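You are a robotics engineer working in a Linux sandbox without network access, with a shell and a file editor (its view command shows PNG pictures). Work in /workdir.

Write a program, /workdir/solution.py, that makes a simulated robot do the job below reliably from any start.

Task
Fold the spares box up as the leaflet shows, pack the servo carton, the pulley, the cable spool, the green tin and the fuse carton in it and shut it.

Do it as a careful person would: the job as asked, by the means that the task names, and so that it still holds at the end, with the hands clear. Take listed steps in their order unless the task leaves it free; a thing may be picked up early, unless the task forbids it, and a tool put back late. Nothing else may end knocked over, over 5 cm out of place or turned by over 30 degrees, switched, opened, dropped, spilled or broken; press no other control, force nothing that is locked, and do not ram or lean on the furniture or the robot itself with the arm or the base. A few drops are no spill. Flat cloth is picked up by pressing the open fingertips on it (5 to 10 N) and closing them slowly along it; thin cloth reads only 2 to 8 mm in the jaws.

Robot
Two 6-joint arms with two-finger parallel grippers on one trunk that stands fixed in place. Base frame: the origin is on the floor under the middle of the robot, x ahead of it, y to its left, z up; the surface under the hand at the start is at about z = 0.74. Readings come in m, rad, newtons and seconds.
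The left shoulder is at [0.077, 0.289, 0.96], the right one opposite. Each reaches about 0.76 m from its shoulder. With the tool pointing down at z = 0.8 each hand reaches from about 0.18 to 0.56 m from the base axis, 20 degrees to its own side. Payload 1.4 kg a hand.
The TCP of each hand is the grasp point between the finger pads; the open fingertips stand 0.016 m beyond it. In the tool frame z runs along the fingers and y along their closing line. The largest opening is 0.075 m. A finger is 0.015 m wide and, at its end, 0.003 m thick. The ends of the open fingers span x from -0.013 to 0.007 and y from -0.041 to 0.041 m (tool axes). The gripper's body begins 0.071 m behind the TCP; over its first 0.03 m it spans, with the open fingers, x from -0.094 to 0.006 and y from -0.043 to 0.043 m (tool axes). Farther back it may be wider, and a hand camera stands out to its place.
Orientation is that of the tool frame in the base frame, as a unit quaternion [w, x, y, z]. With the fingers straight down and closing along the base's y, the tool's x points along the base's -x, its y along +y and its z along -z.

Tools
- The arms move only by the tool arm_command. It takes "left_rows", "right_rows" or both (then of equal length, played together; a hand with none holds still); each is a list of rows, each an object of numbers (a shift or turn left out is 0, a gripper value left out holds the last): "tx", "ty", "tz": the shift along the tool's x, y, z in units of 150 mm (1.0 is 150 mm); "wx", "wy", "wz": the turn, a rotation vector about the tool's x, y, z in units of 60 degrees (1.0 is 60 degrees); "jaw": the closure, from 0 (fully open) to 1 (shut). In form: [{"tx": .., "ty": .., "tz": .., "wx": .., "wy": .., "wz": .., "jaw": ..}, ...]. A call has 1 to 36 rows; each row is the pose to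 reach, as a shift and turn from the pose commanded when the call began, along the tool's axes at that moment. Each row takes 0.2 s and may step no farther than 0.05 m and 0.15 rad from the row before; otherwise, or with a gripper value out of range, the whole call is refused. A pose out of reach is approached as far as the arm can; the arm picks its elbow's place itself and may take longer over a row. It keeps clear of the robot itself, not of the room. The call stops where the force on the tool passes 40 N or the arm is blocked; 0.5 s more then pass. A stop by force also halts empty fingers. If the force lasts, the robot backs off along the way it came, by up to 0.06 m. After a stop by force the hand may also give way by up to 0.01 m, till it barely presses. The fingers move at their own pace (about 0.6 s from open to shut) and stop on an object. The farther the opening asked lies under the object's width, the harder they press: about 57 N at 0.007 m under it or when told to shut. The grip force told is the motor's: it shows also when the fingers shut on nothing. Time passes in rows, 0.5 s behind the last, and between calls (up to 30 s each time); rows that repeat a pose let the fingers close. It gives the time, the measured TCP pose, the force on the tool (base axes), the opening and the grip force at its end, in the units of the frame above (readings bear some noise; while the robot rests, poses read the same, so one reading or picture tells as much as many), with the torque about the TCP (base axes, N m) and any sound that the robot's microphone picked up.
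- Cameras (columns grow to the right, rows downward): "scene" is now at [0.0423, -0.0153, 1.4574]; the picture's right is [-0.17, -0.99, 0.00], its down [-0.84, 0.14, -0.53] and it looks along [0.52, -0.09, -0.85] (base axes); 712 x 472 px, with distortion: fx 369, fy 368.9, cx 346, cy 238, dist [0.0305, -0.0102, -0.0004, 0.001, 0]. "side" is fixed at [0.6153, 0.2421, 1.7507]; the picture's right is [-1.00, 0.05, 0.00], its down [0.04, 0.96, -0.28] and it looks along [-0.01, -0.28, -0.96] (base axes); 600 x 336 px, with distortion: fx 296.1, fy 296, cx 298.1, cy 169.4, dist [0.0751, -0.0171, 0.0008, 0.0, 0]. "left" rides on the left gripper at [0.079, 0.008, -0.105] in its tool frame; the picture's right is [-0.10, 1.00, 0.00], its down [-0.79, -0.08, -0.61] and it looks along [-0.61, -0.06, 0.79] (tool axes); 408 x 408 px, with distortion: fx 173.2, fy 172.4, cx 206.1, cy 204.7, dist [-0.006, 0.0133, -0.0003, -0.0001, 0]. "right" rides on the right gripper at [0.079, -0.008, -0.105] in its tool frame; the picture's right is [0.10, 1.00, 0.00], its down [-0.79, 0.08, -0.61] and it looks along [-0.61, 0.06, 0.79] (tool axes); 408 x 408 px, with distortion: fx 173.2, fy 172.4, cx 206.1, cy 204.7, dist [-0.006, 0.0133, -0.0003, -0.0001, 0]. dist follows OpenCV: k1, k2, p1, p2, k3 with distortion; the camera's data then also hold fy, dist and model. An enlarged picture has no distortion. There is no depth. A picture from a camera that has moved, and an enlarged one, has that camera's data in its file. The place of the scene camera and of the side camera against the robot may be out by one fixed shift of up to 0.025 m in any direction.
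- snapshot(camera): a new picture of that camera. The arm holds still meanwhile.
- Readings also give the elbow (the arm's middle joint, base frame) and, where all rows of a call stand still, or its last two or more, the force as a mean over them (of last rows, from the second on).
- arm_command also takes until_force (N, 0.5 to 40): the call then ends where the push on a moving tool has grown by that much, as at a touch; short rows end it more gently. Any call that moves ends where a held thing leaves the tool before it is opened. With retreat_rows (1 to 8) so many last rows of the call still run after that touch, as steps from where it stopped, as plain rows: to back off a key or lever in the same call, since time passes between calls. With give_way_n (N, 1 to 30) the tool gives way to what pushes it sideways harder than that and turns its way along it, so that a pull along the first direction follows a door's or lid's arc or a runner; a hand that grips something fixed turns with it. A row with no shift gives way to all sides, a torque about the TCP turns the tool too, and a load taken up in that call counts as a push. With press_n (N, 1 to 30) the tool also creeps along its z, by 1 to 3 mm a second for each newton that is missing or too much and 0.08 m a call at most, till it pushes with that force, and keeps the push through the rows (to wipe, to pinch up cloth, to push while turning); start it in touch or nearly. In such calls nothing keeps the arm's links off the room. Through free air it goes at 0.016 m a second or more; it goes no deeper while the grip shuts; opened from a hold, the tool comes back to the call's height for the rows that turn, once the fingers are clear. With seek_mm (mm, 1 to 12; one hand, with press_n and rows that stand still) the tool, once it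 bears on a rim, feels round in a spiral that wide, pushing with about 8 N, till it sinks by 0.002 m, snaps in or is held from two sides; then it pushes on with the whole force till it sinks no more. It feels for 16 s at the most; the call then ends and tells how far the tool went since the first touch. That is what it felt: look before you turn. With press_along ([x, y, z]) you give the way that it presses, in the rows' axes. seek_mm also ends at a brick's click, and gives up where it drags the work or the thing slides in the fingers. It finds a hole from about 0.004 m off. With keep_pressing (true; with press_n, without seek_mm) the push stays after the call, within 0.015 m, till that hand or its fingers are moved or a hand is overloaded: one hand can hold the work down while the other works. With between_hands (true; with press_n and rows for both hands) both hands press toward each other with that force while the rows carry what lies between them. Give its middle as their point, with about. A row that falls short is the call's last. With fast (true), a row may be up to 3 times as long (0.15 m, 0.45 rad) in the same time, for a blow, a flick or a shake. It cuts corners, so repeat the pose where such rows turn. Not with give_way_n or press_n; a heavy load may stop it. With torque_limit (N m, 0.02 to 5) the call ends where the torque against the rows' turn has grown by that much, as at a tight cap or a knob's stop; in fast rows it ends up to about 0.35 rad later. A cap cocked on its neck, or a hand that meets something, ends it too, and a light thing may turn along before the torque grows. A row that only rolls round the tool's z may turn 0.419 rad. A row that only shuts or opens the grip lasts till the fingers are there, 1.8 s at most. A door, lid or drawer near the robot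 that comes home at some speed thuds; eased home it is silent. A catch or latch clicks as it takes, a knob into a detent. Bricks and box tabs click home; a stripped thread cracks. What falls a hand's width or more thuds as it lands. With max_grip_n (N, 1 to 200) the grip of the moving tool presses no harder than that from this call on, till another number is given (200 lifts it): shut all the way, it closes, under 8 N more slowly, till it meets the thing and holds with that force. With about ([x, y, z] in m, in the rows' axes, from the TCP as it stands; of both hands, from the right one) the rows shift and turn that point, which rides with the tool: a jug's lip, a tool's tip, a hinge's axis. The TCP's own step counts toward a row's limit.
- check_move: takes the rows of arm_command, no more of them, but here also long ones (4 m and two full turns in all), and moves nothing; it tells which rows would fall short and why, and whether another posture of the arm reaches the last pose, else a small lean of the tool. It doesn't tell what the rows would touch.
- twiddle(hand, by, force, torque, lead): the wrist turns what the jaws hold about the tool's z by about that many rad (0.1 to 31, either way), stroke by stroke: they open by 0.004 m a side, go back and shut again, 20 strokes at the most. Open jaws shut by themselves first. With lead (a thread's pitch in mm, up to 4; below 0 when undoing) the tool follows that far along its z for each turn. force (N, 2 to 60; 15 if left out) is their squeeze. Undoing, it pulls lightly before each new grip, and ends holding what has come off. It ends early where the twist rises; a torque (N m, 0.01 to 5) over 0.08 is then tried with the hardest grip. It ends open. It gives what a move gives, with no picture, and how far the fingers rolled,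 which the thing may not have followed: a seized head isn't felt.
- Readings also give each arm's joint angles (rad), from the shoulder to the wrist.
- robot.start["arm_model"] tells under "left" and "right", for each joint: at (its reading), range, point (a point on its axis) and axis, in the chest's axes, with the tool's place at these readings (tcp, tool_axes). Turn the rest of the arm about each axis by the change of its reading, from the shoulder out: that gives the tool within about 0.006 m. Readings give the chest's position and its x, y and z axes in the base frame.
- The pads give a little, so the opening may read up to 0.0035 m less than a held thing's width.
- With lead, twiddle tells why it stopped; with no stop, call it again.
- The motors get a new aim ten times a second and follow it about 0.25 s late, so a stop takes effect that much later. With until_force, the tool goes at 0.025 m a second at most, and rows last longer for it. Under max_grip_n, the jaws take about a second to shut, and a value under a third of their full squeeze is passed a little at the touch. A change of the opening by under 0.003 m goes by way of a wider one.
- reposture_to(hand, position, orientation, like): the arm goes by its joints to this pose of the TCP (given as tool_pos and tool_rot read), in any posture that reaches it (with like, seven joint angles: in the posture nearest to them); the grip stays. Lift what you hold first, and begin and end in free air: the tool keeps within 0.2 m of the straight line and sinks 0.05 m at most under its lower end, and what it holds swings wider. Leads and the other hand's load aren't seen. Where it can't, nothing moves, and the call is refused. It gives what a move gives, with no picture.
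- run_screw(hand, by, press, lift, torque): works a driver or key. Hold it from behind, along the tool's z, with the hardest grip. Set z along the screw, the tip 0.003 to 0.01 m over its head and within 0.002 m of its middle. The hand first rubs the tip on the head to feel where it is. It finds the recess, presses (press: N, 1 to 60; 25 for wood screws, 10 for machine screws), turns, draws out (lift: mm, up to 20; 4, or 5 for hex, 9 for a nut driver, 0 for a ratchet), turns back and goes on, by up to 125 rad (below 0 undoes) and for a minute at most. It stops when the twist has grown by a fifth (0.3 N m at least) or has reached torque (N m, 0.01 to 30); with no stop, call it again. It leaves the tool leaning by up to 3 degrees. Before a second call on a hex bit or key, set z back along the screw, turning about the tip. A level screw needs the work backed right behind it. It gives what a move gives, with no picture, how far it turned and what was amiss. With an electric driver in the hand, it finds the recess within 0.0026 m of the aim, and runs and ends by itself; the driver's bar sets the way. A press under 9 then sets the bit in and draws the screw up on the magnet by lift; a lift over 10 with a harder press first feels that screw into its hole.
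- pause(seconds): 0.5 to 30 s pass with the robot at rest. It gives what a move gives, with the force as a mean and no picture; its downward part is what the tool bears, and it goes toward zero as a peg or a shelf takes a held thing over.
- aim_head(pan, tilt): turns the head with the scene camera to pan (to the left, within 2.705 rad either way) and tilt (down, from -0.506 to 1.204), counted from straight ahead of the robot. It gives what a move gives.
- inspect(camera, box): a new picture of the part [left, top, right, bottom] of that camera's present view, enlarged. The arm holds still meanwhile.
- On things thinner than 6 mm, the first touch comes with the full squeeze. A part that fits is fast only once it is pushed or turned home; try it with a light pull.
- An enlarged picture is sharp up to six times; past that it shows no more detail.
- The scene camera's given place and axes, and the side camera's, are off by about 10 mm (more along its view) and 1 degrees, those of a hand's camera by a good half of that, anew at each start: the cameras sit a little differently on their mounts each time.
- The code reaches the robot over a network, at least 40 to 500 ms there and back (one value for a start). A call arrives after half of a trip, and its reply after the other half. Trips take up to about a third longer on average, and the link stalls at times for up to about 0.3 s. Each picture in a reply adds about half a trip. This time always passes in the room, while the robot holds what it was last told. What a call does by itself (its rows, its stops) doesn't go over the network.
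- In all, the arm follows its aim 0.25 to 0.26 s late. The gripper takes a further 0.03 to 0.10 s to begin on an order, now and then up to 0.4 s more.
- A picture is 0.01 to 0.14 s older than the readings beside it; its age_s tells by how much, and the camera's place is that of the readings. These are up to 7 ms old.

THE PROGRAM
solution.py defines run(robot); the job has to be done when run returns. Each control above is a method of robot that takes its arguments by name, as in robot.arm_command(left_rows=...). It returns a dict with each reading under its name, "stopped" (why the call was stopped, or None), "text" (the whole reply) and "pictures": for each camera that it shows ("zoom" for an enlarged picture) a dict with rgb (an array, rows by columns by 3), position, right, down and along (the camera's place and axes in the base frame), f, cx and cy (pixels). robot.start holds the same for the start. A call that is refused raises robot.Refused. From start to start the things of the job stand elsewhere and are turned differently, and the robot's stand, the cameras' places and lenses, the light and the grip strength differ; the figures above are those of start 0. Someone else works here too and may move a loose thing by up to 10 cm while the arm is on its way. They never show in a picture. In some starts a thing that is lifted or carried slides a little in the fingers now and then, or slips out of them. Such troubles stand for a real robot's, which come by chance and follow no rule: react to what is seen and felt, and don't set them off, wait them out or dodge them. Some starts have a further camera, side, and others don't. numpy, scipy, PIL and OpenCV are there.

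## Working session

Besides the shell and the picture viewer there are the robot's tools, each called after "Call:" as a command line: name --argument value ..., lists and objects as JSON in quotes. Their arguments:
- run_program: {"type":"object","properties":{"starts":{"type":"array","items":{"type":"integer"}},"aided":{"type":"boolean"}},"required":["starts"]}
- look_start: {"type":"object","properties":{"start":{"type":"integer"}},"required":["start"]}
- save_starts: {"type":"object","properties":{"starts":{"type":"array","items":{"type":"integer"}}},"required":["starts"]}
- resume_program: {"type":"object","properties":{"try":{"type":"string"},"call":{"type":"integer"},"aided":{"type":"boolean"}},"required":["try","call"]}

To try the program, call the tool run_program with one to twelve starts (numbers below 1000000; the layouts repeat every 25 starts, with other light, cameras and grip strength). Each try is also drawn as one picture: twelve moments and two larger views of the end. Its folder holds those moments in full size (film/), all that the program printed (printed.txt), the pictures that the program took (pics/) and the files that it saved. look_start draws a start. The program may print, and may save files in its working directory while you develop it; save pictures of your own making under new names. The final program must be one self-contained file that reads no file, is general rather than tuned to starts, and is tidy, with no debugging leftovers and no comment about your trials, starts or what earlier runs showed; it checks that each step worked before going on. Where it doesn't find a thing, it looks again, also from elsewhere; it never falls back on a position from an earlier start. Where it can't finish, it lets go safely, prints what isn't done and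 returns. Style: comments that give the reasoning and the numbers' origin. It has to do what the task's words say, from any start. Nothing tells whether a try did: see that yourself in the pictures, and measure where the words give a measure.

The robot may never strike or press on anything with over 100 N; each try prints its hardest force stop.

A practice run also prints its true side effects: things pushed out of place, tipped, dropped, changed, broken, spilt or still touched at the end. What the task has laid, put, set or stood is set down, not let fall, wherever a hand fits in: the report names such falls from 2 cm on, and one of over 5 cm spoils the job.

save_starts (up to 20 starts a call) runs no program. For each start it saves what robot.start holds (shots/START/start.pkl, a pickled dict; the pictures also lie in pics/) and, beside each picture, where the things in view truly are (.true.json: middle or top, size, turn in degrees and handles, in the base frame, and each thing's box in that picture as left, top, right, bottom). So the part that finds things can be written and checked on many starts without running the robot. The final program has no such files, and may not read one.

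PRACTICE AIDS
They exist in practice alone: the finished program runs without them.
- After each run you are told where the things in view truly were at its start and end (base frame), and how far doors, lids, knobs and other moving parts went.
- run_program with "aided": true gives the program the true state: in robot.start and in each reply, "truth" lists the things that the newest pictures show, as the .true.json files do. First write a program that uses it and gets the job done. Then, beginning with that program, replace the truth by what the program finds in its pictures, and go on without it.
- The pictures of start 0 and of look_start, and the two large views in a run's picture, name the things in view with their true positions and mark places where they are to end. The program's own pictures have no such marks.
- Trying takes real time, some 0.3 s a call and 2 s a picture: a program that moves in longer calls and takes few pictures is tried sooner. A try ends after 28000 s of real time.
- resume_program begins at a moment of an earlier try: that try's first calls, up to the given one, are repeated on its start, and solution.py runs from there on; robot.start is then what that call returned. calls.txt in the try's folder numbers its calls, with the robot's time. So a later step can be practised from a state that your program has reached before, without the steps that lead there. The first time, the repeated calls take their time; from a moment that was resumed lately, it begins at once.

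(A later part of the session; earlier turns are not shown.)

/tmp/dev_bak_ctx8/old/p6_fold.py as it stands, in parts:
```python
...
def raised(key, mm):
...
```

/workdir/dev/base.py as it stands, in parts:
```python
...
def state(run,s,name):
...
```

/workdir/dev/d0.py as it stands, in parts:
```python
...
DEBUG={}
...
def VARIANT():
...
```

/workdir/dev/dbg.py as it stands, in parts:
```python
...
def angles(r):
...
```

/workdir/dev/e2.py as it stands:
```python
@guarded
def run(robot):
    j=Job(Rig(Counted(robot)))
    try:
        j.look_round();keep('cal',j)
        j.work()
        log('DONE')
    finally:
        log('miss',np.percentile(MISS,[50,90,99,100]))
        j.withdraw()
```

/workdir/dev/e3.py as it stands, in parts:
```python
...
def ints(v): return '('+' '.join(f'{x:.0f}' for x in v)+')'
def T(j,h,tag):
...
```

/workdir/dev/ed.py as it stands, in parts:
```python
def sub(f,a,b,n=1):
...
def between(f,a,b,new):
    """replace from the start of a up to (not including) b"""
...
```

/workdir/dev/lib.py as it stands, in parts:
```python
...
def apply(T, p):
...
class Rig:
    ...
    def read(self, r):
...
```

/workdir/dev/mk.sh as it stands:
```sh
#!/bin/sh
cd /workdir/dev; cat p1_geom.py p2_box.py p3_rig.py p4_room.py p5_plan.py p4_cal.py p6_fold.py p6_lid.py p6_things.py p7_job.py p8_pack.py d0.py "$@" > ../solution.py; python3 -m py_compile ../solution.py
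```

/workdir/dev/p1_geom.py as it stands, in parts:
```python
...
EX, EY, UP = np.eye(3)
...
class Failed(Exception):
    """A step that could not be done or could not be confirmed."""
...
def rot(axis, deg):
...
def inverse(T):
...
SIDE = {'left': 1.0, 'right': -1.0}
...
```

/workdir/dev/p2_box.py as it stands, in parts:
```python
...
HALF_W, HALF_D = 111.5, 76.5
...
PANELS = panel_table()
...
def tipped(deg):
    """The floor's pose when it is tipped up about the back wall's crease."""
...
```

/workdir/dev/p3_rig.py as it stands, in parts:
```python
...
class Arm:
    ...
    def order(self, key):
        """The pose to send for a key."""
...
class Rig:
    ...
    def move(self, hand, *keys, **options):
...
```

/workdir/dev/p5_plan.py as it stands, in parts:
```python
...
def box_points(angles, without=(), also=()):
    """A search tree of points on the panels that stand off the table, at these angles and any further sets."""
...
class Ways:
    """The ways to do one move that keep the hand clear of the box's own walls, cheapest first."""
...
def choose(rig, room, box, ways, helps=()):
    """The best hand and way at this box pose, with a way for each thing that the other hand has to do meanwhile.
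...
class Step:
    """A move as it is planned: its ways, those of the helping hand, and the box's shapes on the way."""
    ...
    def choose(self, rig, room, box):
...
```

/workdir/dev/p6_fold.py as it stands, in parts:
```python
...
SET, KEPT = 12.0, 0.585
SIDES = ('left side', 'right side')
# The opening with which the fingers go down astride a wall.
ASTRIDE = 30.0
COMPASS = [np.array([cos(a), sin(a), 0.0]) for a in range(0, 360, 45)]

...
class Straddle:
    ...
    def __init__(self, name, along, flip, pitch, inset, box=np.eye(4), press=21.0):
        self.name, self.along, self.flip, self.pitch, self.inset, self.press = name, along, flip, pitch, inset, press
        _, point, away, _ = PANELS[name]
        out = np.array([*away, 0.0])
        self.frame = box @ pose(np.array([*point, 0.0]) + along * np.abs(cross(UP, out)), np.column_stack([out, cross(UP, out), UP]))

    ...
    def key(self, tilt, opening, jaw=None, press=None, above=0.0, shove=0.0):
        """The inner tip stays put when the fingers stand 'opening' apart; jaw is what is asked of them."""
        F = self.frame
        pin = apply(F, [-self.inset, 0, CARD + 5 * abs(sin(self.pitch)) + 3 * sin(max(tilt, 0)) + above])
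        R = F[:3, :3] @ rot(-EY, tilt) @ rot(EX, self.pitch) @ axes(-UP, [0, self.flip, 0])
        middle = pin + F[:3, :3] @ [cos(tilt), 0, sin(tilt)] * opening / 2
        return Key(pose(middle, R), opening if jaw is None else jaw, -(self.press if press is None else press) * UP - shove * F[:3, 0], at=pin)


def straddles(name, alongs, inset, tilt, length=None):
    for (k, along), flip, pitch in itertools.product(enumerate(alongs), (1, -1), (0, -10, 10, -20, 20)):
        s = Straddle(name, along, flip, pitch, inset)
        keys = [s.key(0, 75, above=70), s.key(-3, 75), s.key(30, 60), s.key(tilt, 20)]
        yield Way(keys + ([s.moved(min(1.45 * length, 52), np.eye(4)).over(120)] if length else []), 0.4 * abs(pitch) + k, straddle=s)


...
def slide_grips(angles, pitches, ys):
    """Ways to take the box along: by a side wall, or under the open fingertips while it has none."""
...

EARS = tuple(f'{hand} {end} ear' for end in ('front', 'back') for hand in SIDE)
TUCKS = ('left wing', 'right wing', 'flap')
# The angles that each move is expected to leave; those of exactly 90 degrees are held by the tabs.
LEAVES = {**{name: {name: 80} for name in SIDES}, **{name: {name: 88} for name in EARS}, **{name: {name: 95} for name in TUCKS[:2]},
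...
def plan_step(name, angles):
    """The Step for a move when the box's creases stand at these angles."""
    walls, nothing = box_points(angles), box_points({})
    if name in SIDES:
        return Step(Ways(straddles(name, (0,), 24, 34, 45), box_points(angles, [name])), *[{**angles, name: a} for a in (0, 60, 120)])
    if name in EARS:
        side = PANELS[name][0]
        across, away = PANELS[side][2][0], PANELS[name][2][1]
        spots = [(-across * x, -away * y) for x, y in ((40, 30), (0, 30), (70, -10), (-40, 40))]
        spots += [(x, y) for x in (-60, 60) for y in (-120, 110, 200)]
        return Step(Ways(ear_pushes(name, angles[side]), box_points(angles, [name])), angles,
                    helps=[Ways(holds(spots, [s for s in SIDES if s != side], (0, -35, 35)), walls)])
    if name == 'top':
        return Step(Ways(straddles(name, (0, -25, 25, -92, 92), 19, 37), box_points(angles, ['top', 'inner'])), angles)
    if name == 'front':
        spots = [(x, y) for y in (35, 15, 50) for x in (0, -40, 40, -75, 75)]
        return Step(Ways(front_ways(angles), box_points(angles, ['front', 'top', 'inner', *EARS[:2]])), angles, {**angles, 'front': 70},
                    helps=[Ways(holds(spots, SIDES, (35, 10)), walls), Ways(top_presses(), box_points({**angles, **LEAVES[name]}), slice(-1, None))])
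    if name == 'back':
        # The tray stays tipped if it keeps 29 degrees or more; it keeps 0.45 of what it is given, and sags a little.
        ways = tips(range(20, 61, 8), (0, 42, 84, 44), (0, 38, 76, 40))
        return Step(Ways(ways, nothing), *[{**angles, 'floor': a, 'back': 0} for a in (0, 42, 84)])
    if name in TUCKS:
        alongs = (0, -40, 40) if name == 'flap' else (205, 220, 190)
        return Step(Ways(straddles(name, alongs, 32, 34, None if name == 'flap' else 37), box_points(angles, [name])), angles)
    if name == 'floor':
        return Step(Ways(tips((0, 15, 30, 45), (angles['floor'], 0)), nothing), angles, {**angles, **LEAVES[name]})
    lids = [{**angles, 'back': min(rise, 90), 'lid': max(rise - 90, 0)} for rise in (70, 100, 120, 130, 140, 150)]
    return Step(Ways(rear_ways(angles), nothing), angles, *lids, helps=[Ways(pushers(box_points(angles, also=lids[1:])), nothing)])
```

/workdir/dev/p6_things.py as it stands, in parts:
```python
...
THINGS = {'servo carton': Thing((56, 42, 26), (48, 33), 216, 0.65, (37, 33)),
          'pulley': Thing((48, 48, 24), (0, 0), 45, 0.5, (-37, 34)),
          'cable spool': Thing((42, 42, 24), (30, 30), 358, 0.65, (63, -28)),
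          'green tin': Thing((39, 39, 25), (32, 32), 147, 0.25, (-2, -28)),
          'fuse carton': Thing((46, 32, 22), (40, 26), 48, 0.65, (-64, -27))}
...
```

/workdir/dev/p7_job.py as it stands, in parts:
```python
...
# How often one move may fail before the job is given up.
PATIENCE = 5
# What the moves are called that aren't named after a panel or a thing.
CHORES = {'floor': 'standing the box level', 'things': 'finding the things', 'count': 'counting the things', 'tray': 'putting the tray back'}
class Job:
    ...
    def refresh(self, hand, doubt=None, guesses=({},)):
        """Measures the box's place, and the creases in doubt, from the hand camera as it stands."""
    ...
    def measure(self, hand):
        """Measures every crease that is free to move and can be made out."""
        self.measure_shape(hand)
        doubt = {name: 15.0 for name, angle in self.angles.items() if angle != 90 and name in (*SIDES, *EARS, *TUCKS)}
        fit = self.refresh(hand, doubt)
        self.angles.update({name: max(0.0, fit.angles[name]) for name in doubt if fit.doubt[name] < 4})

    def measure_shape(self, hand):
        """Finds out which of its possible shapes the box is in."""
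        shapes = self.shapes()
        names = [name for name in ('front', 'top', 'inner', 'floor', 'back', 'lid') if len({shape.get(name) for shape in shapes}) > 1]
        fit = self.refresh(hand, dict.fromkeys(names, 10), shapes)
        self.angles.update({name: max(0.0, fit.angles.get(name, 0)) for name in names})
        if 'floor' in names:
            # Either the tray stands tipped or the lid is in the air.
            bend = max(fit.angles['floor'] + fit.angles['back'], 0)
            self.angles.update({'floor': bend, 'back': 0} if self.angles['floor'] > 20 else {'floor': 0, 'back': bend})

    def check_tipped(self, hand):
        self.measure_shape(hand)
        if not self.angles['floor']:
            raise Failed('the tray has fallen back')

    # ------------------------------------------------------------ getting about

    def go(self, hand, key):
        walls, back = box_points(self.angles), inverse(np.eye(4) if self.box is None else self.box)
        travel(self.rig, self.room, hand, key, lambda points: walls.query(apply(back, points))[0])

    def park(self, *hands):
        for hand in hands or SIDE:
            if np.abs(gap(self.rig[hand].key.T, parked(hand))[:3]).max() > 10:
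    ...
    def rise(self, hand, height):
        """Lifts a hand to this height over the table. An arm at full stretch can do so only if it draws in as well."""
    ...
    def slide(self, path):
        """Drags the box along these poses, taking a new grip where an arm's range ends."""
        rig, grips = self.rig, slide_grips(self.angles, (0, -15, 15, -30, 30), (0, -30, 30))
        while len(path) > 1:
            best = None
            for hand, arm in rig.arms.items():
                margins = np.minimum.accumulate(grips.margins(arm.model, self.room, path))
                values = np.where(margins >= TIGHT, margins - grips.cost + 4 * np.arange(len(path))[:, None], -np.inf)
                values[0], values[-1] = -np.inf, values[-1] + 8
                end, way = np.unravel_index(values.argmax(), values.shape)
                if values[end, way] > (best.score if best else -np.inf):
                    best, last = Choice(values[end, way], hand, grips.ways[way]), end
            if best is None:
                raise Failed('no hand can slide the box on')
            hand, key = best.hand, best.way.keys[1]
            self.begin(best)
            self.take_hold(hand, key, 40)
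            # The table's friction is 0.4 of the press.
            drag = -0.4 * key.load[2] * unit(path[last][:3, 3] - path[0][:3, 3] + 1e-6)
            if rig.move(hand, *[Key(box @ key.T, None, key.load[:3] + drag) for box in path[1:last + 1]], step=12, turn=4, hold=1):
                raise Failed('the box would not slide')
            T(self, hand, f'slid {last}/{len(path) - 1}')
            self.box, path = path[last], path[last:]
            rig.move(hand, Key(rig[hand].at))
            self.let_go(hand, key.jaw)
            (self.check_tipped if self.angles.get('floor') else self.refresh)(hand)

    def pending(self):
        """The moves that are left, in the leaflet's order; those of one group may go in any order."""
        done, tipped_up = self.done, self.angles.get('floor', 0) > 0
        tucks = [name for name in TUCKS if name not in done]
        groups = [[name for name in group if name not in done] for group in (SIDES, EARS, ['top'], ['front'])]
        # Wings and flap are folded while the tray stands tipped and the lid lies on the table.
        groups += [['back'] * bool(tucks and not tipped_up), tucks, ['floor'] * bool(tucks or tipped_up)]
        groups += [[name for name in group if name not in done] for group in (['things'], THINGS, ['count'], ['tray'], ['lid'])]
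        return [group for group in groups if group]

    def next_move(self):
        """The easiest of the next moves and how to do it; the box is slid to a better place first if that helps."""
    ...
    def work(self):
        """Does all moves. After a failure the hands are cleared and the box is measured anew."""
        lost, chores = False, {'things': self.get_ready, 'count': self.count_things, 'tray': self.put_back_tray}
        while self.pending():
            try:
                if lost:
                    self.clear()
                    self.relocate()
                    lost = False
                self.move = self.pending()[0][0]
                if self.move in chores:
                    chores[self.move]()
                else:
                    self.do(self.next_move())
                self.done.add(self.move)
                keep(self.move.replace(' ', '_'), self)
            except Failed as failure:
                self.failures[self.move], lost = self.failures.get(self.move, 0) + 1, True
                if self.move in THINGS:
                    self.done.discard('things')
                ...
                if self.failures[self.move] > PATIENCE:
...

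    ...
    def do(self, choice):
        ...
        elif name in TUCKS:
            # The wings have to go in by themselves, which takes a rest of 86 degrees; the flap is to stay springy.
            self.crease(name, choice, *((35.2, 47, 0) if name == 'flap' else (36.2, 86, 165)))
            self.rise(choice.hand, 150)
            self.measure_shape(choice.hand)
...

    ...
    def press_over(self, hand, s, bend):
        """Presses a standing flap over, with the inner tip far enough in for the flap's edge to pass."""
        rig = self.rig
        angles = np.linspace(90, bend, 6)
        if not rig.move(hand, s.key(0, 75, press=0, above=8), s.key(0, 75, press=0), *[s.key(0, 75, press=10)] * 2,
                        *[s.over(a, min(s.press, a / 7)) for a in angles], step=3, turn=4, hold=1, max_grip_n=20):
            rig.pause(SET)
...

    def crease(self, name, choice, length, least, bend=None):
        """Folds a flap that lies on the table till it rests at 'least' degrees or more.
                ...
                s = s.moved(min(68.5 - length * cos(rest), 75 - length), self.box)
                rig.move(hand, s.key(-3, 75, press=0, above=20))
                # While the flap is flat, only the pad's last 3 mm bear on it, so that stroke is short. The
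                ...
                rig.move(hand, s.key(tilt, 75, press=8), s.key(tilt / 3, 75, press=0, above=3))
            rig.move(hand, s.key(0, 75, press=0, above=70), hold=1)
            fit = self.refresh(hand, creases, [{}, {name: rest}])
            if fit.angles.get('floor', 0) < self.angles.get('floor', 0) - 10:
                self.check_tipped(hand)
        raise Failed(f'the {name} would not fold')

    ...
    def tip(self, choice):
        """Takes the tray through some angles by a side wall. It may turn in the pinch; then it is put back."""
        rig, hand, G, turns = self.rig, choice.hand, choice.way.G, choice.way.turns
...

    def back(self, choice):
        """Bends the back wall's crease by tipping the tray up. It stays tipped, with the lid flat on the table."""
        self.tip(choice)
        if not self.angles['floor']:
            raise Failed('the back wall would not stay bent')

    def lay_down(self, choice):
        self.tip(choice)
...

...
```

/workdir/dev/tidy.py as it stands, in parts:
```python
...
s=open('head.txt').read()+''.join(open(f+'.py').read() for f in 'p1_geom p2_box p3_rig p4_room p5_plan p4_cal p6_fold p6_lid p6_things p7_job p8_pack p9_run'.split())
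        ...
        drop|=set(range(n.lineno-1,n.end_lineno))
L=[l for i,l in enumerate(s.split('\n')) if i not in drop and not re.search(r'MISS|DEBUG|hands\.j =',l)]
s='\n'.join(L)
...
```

```bash
cd /workdir/dev; cat > /tmp/e.py <<'E'
from ed import *
sub('p6_fold.py','''SIDES = ('left side', 'right side')
''','''SIDES = ('left side', 'right side')
EARS = tuple(f'{hand} {end} ear' for end in ('front', 'back') for hand in SIDE)
TUCKS = ('left wing', 'right wing', 'flap')
''')
sub('p6_fold.py','''EARS = tuple(f'{hand} {end} ear' for end in ('front', 'back') for hand in SIDE)
TUCKS = ('left wing', 'right wing', 'flap')
# The angles''','# The angles')
sub('p6_fold.py','''        _, point, away, _ = PANELS[name]
        out = np.array([*away, 0.0])
''','''        _, point, away, _ = PANELS[name]
        self.box, out = box, np.array([*away, 0.0])
''')
sub('p6_fold.py','''        R = F[:3, :3] @ rot(-EY, tilt)''','''        if self.name in TUCKS:
            # The box rocks on its bent back crease at a touch. So the tip comes and goes on an arc about
            # that crease, and takes the lid down with it if that is in the air.
            radius = apply(inverse(self.box), pin)[1] - HALF_D
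            pin -= self.box[:3, 1] * (radius - math.sqrt(radius ** 2 - above ** 2))
        R = F[:3, :3] @ rot(-EY, tilt)''')
sub('p6_fold.py','def straddles(name, alongs, inset, tilt, length=None):','def straddles(name, alongs, inset, tilt, length=None, headroom=0.0):')
sub('p6_fold.py','''        keys = [s.key(0, 75, above=70), s.key(-3, 75)''','''        keys = [s.key(0, 75, above=90).raised(headroom)] if headroom else []
        keys += [s.key(0, 75, above=70), s.key(-3, 75)''')
between('p6_fold.py',"        alongs = (0, -40, 40) if name == 'flap'","    if name == 'floor':",'''        alongs, bend = (0, -40, 40) if name == 'flap' else (205, 220, 190), angles['floor'] + angles['back']
        down, up = {**angles, 'floor': bend, 'back': 0}, {**angles, 'floor': 0, 'back': bend}
        ways = straddles(name, alongs, 32, 34, None if name == 'flap' else 37, headroom=1.8 * angles['back'])
        return Step(Ways(ways, box_points(down, [name])), down, up)
''')
sub('p6_fold.py',"# The tray stays tipped if it keeps 29 degrees or more; it keeps 0.45 of what it is given, and sags a little.","# Under the box's own weight, the crease keeps about 0.4 of what it is given.")
between('p7_job.py','    def check_tipped(self, hand):','    # ------------------------------------------------------------ getting about','')
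sub('p7_job.py','''        rig, grips = self.rig, slide_grips(self.angles, (0, -15, 15, -30, 30), (0, -30, 30))
        while len(path) > 1:
            best = None
''','''        rig = self.rig
        while len(path) > 1:
            best, grips = None, slide_grips(self.angles, (0, -15, 15, -30, 30), (0, -30, 30))
''')
sub('p7_job.py','(self.check_tipped if self.angles','(self.measure_shape if self.angles')
between('p7_job.py',"        done, tipped_up = self.done","        return [group for group in groups if group]",'''        folds, packing = ([[name for name in group if name not in self.done] for group in stage] for stage in (FOLDS, PACKING))
        # Folding the wings and the flap may leave the floor tipped up.
        groups = folds + [['floor'] * bool(folds[-1] or self.angles.get('floor'))] + packing
''')
sub('p7_job.py','''PATIENCE = 5
''','''PATIENCE = 7
# The moves in the leaflet's order; those of one group may go in any order.
FOLDS = (SIDES, EARS, ['top'], ['front'], ['back'], TUCKS)
PACKING = (['things'], THINGS, ['count'], ['tray'], ['lid'])
# The wings have to go in by themselves, which takes a rest of 86 degrees; the flap is to stay springy.
TUCKED = {'left wing': 86, 'right wing': 86, 'flap': 47}
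''')
sub('p7_job.py','''"""The moves that are left, in the leaflet's order; those of one group may go in any order."""''','"""The groups of moves that are left."""')
between('p7_job.py',"            # The wings have to go in by themselves, which takes a rest of 86 degrees; the flap is to stay springy.\n            self.crease","            self.rise(choice.hand, 150)","""            self.crease(name, choice, 35.2 if name == 'flap' else 36.2, TUCKED[name], 0 if name == 'flap' else 165)
""")
between('p7_job.py',"            rig.move(hand, s.key(0, 75, press=0, above=70), hold=1)\n","        raise Failed(f'the {name} would not fold')",'''            rig.move(hand, *[s.key(0, 75, press=0, above=mm) for mm in (8, 15, 35, 70)], hold=1)
            if name in TUCKS:
                self.measure_shape(hand)
            fit = self.refresh(hand, creases, [{}, {name: rest}])
''')
sub('p7_job.py',"rig.move(hand, s.key(-3, 75, press=0, above=20))","rig.move(hand, s.key(0, 75, press=0, above=55), s.key(-3, 75, press=0, above=20))")
between('p7_job.py','    def back(self, choice):','    def lay_down(','''    def back(self, choice):
        """Bends the back wall's crease by tipping the floor up. It has to keep 26 degrees for a finger to get behind the lid."""
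        self.tip(choice)
        if self.angles['floor'] + self.angles['back'] < 26:
            raise Failed('the back wall would not stay bent')

''')
sub('p7_job.py','''        self.angles.update({name: max(0.0, fit.angles[name]) for name in doubt if fit.doubt[name] < 4})
''','''        self.angles.update({name: max(0.0, fit.angles[name]) for name in doubt if fit.doubt[name] < 4})
        # What has been knocked flat again is folded anew, so long as the box is empty and may be tipped.
        if not self.packed:
            self.done -= {name for name, least in TUCKED.items() if self.angles.get(name, 0) < least - 12}
''')
sub('p7_job.py','''                self.done.add(self.move)
''','''                self.done.add(self.move)
                if self.move in ('back', *TUCKS) and self.angles['floor'] and VARIANT() % 2: TEST_level(self)
''')
for a,b in (("Either the tray stands tipped","Either the floor stands tipped"),("Takes the tray through some angles by a side wall","Takes the floor through some angles by a side wall")): sub('p7_job.py',a,b)
open('d0.py','a').write('''
def TEST_level(j):
    p=j.pending;j.pending=lambda:[['floor']]
    try: j.do(j.next_move())
    finally: del j.pending
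''')
sub('tidy.py',"MISS|DEBUG|","MISS|DEBUG|TEST|")
E
PYTHONPATH=. python3 /tmp/e.py; grep -n "check_tipped\|tipped_up" p*.py; ./mk.sh e3.py e2.py; cat > /tmp/t.py <<'E'
exec(open('/workdir/dev/base.py').read())
j,g=state(72,49,'back');print(j.angles,j.pending())
for a in(j.angles,{**j.angles,'floor':0,'back':34}):
  for n in TUCKS:
    c=plan_step(n,a).choose(g,j.room,j.box);print(n,c and (c.hand,round(c.score),[ints(k.T[:3,3]) for k in c.way.keys]))
E
python3 /tmp/t.py; cat sm.sh lg.sh; wc -c counter.txt
```

```text
{'left side': 90, 'right side': 90, 'right back ear': 91.58640472328825, 'left front ear': 90, 'left back ear': 94.35219299226829, 'right front ear': 90, 'top': 90, 'inner': 90, 'front': 90, 'floor': 40.26512129191553, 'back': 0} [['left wing', 'right wing', 'flap'], ['floor'], ['things'], ['servo carton', 'pulley', 'cable spool', 'green tin', 'fuse carton'], ['count'], ['tray'], ['lid']]
left wing None
right wing ('right', 9, ['(113 184 75)', '(113 205 3)', '(101 205 21)', '(84 205 12)', '(75 205 17)'])
flap None
left wing None
right wing ('right', 12, ['(113 168 156)', '(113 184 75)', '(113 205 3)', '(101 205 21)', '(84 205 12)', '(75 205 17)'])
flap None
#!/bin/sh
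# one line per try of a run
for d in /workdir/runs/$1_*; do echo "$(basename $d): $(grep '^==\|^FAILED\|^CRASH\|Failed\|Error\|^place\|^DONE' $d/log.txt | sed 's/^== //; s/ cost .* t / t/; s/) (.*/)/; s/left /L/; s/right /R/; s/ left / l/; s/ right / r/' | cut -c1-${2:-70} | tr '\n' '|')"; done
#!/bin/sh
# lg.sh run_start [width] [from pattern]
cat /workdir/runs/$1/log.txt | grep -v '!! miss\|^   box\|^blank\|^  File\|^    [a-z]' | sed 's/  */ /g' | awk "/${3:-.}/{p=1} p" | cut -c1-${2:-170}
27 counter.txt
```

```bash
cd /workdir; ls; ls dev; wc -l solution.py dev/old/solution_073.py
```

```text
__pycache__
dev
pics
runs
shots
solution.py
start0
a.png
b.png
base.py
cal1.py
cal2.py
cal3.py
cal4.pkl
cal4.py
cal5.py
counter.txt
d0.py
dbg.py
e1.py
e2.py
e3.py
e4.py
e5.py
e6.py
e7.py
e8.py
ed.py
exp1.py
exp2.py
geo.py
head.txt
kin.py
lg.sh
lib.py
lib_old.py
m0.png
m1.png
m18.png
m9.png
mk.sh
mm.py
mont.py
o1
o2
old
p1_geom.py
p2_box.py
p3_rig.py
p4_cal.py
p4_room.py
p5_plan.py
p6_fold.py
p6_lid.py
p6_things.py
p7_job.py
p8_pack.py
p9_run.py
rect.png
rect.py
s3.py
s5.py
sim2.py
sim4.py
sm.sh
summ.py
t1.py
t10.py
t11.py
t12.py
t13.py
t14.py
t15.py
t16.py
t17.py
t18.py
t19.py
t2.py
t20.py
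t21.py
t22.py
t23.py
t24.py
t25.py
t26.py
t27.py
t28.py
t29.py
t3.py
t30.py
t31.py
t32.py
t33.py
t34.py
t35.py
t36.py
t37.py
t4.py
t5.py
t6.py
t7.py
t8.py
t9.py
t_ik.py
tidy.py
top.py
unused.py
vis0.py
  3168 solution.py
  2987 dev/old/solution_073.py
  6155 total
```

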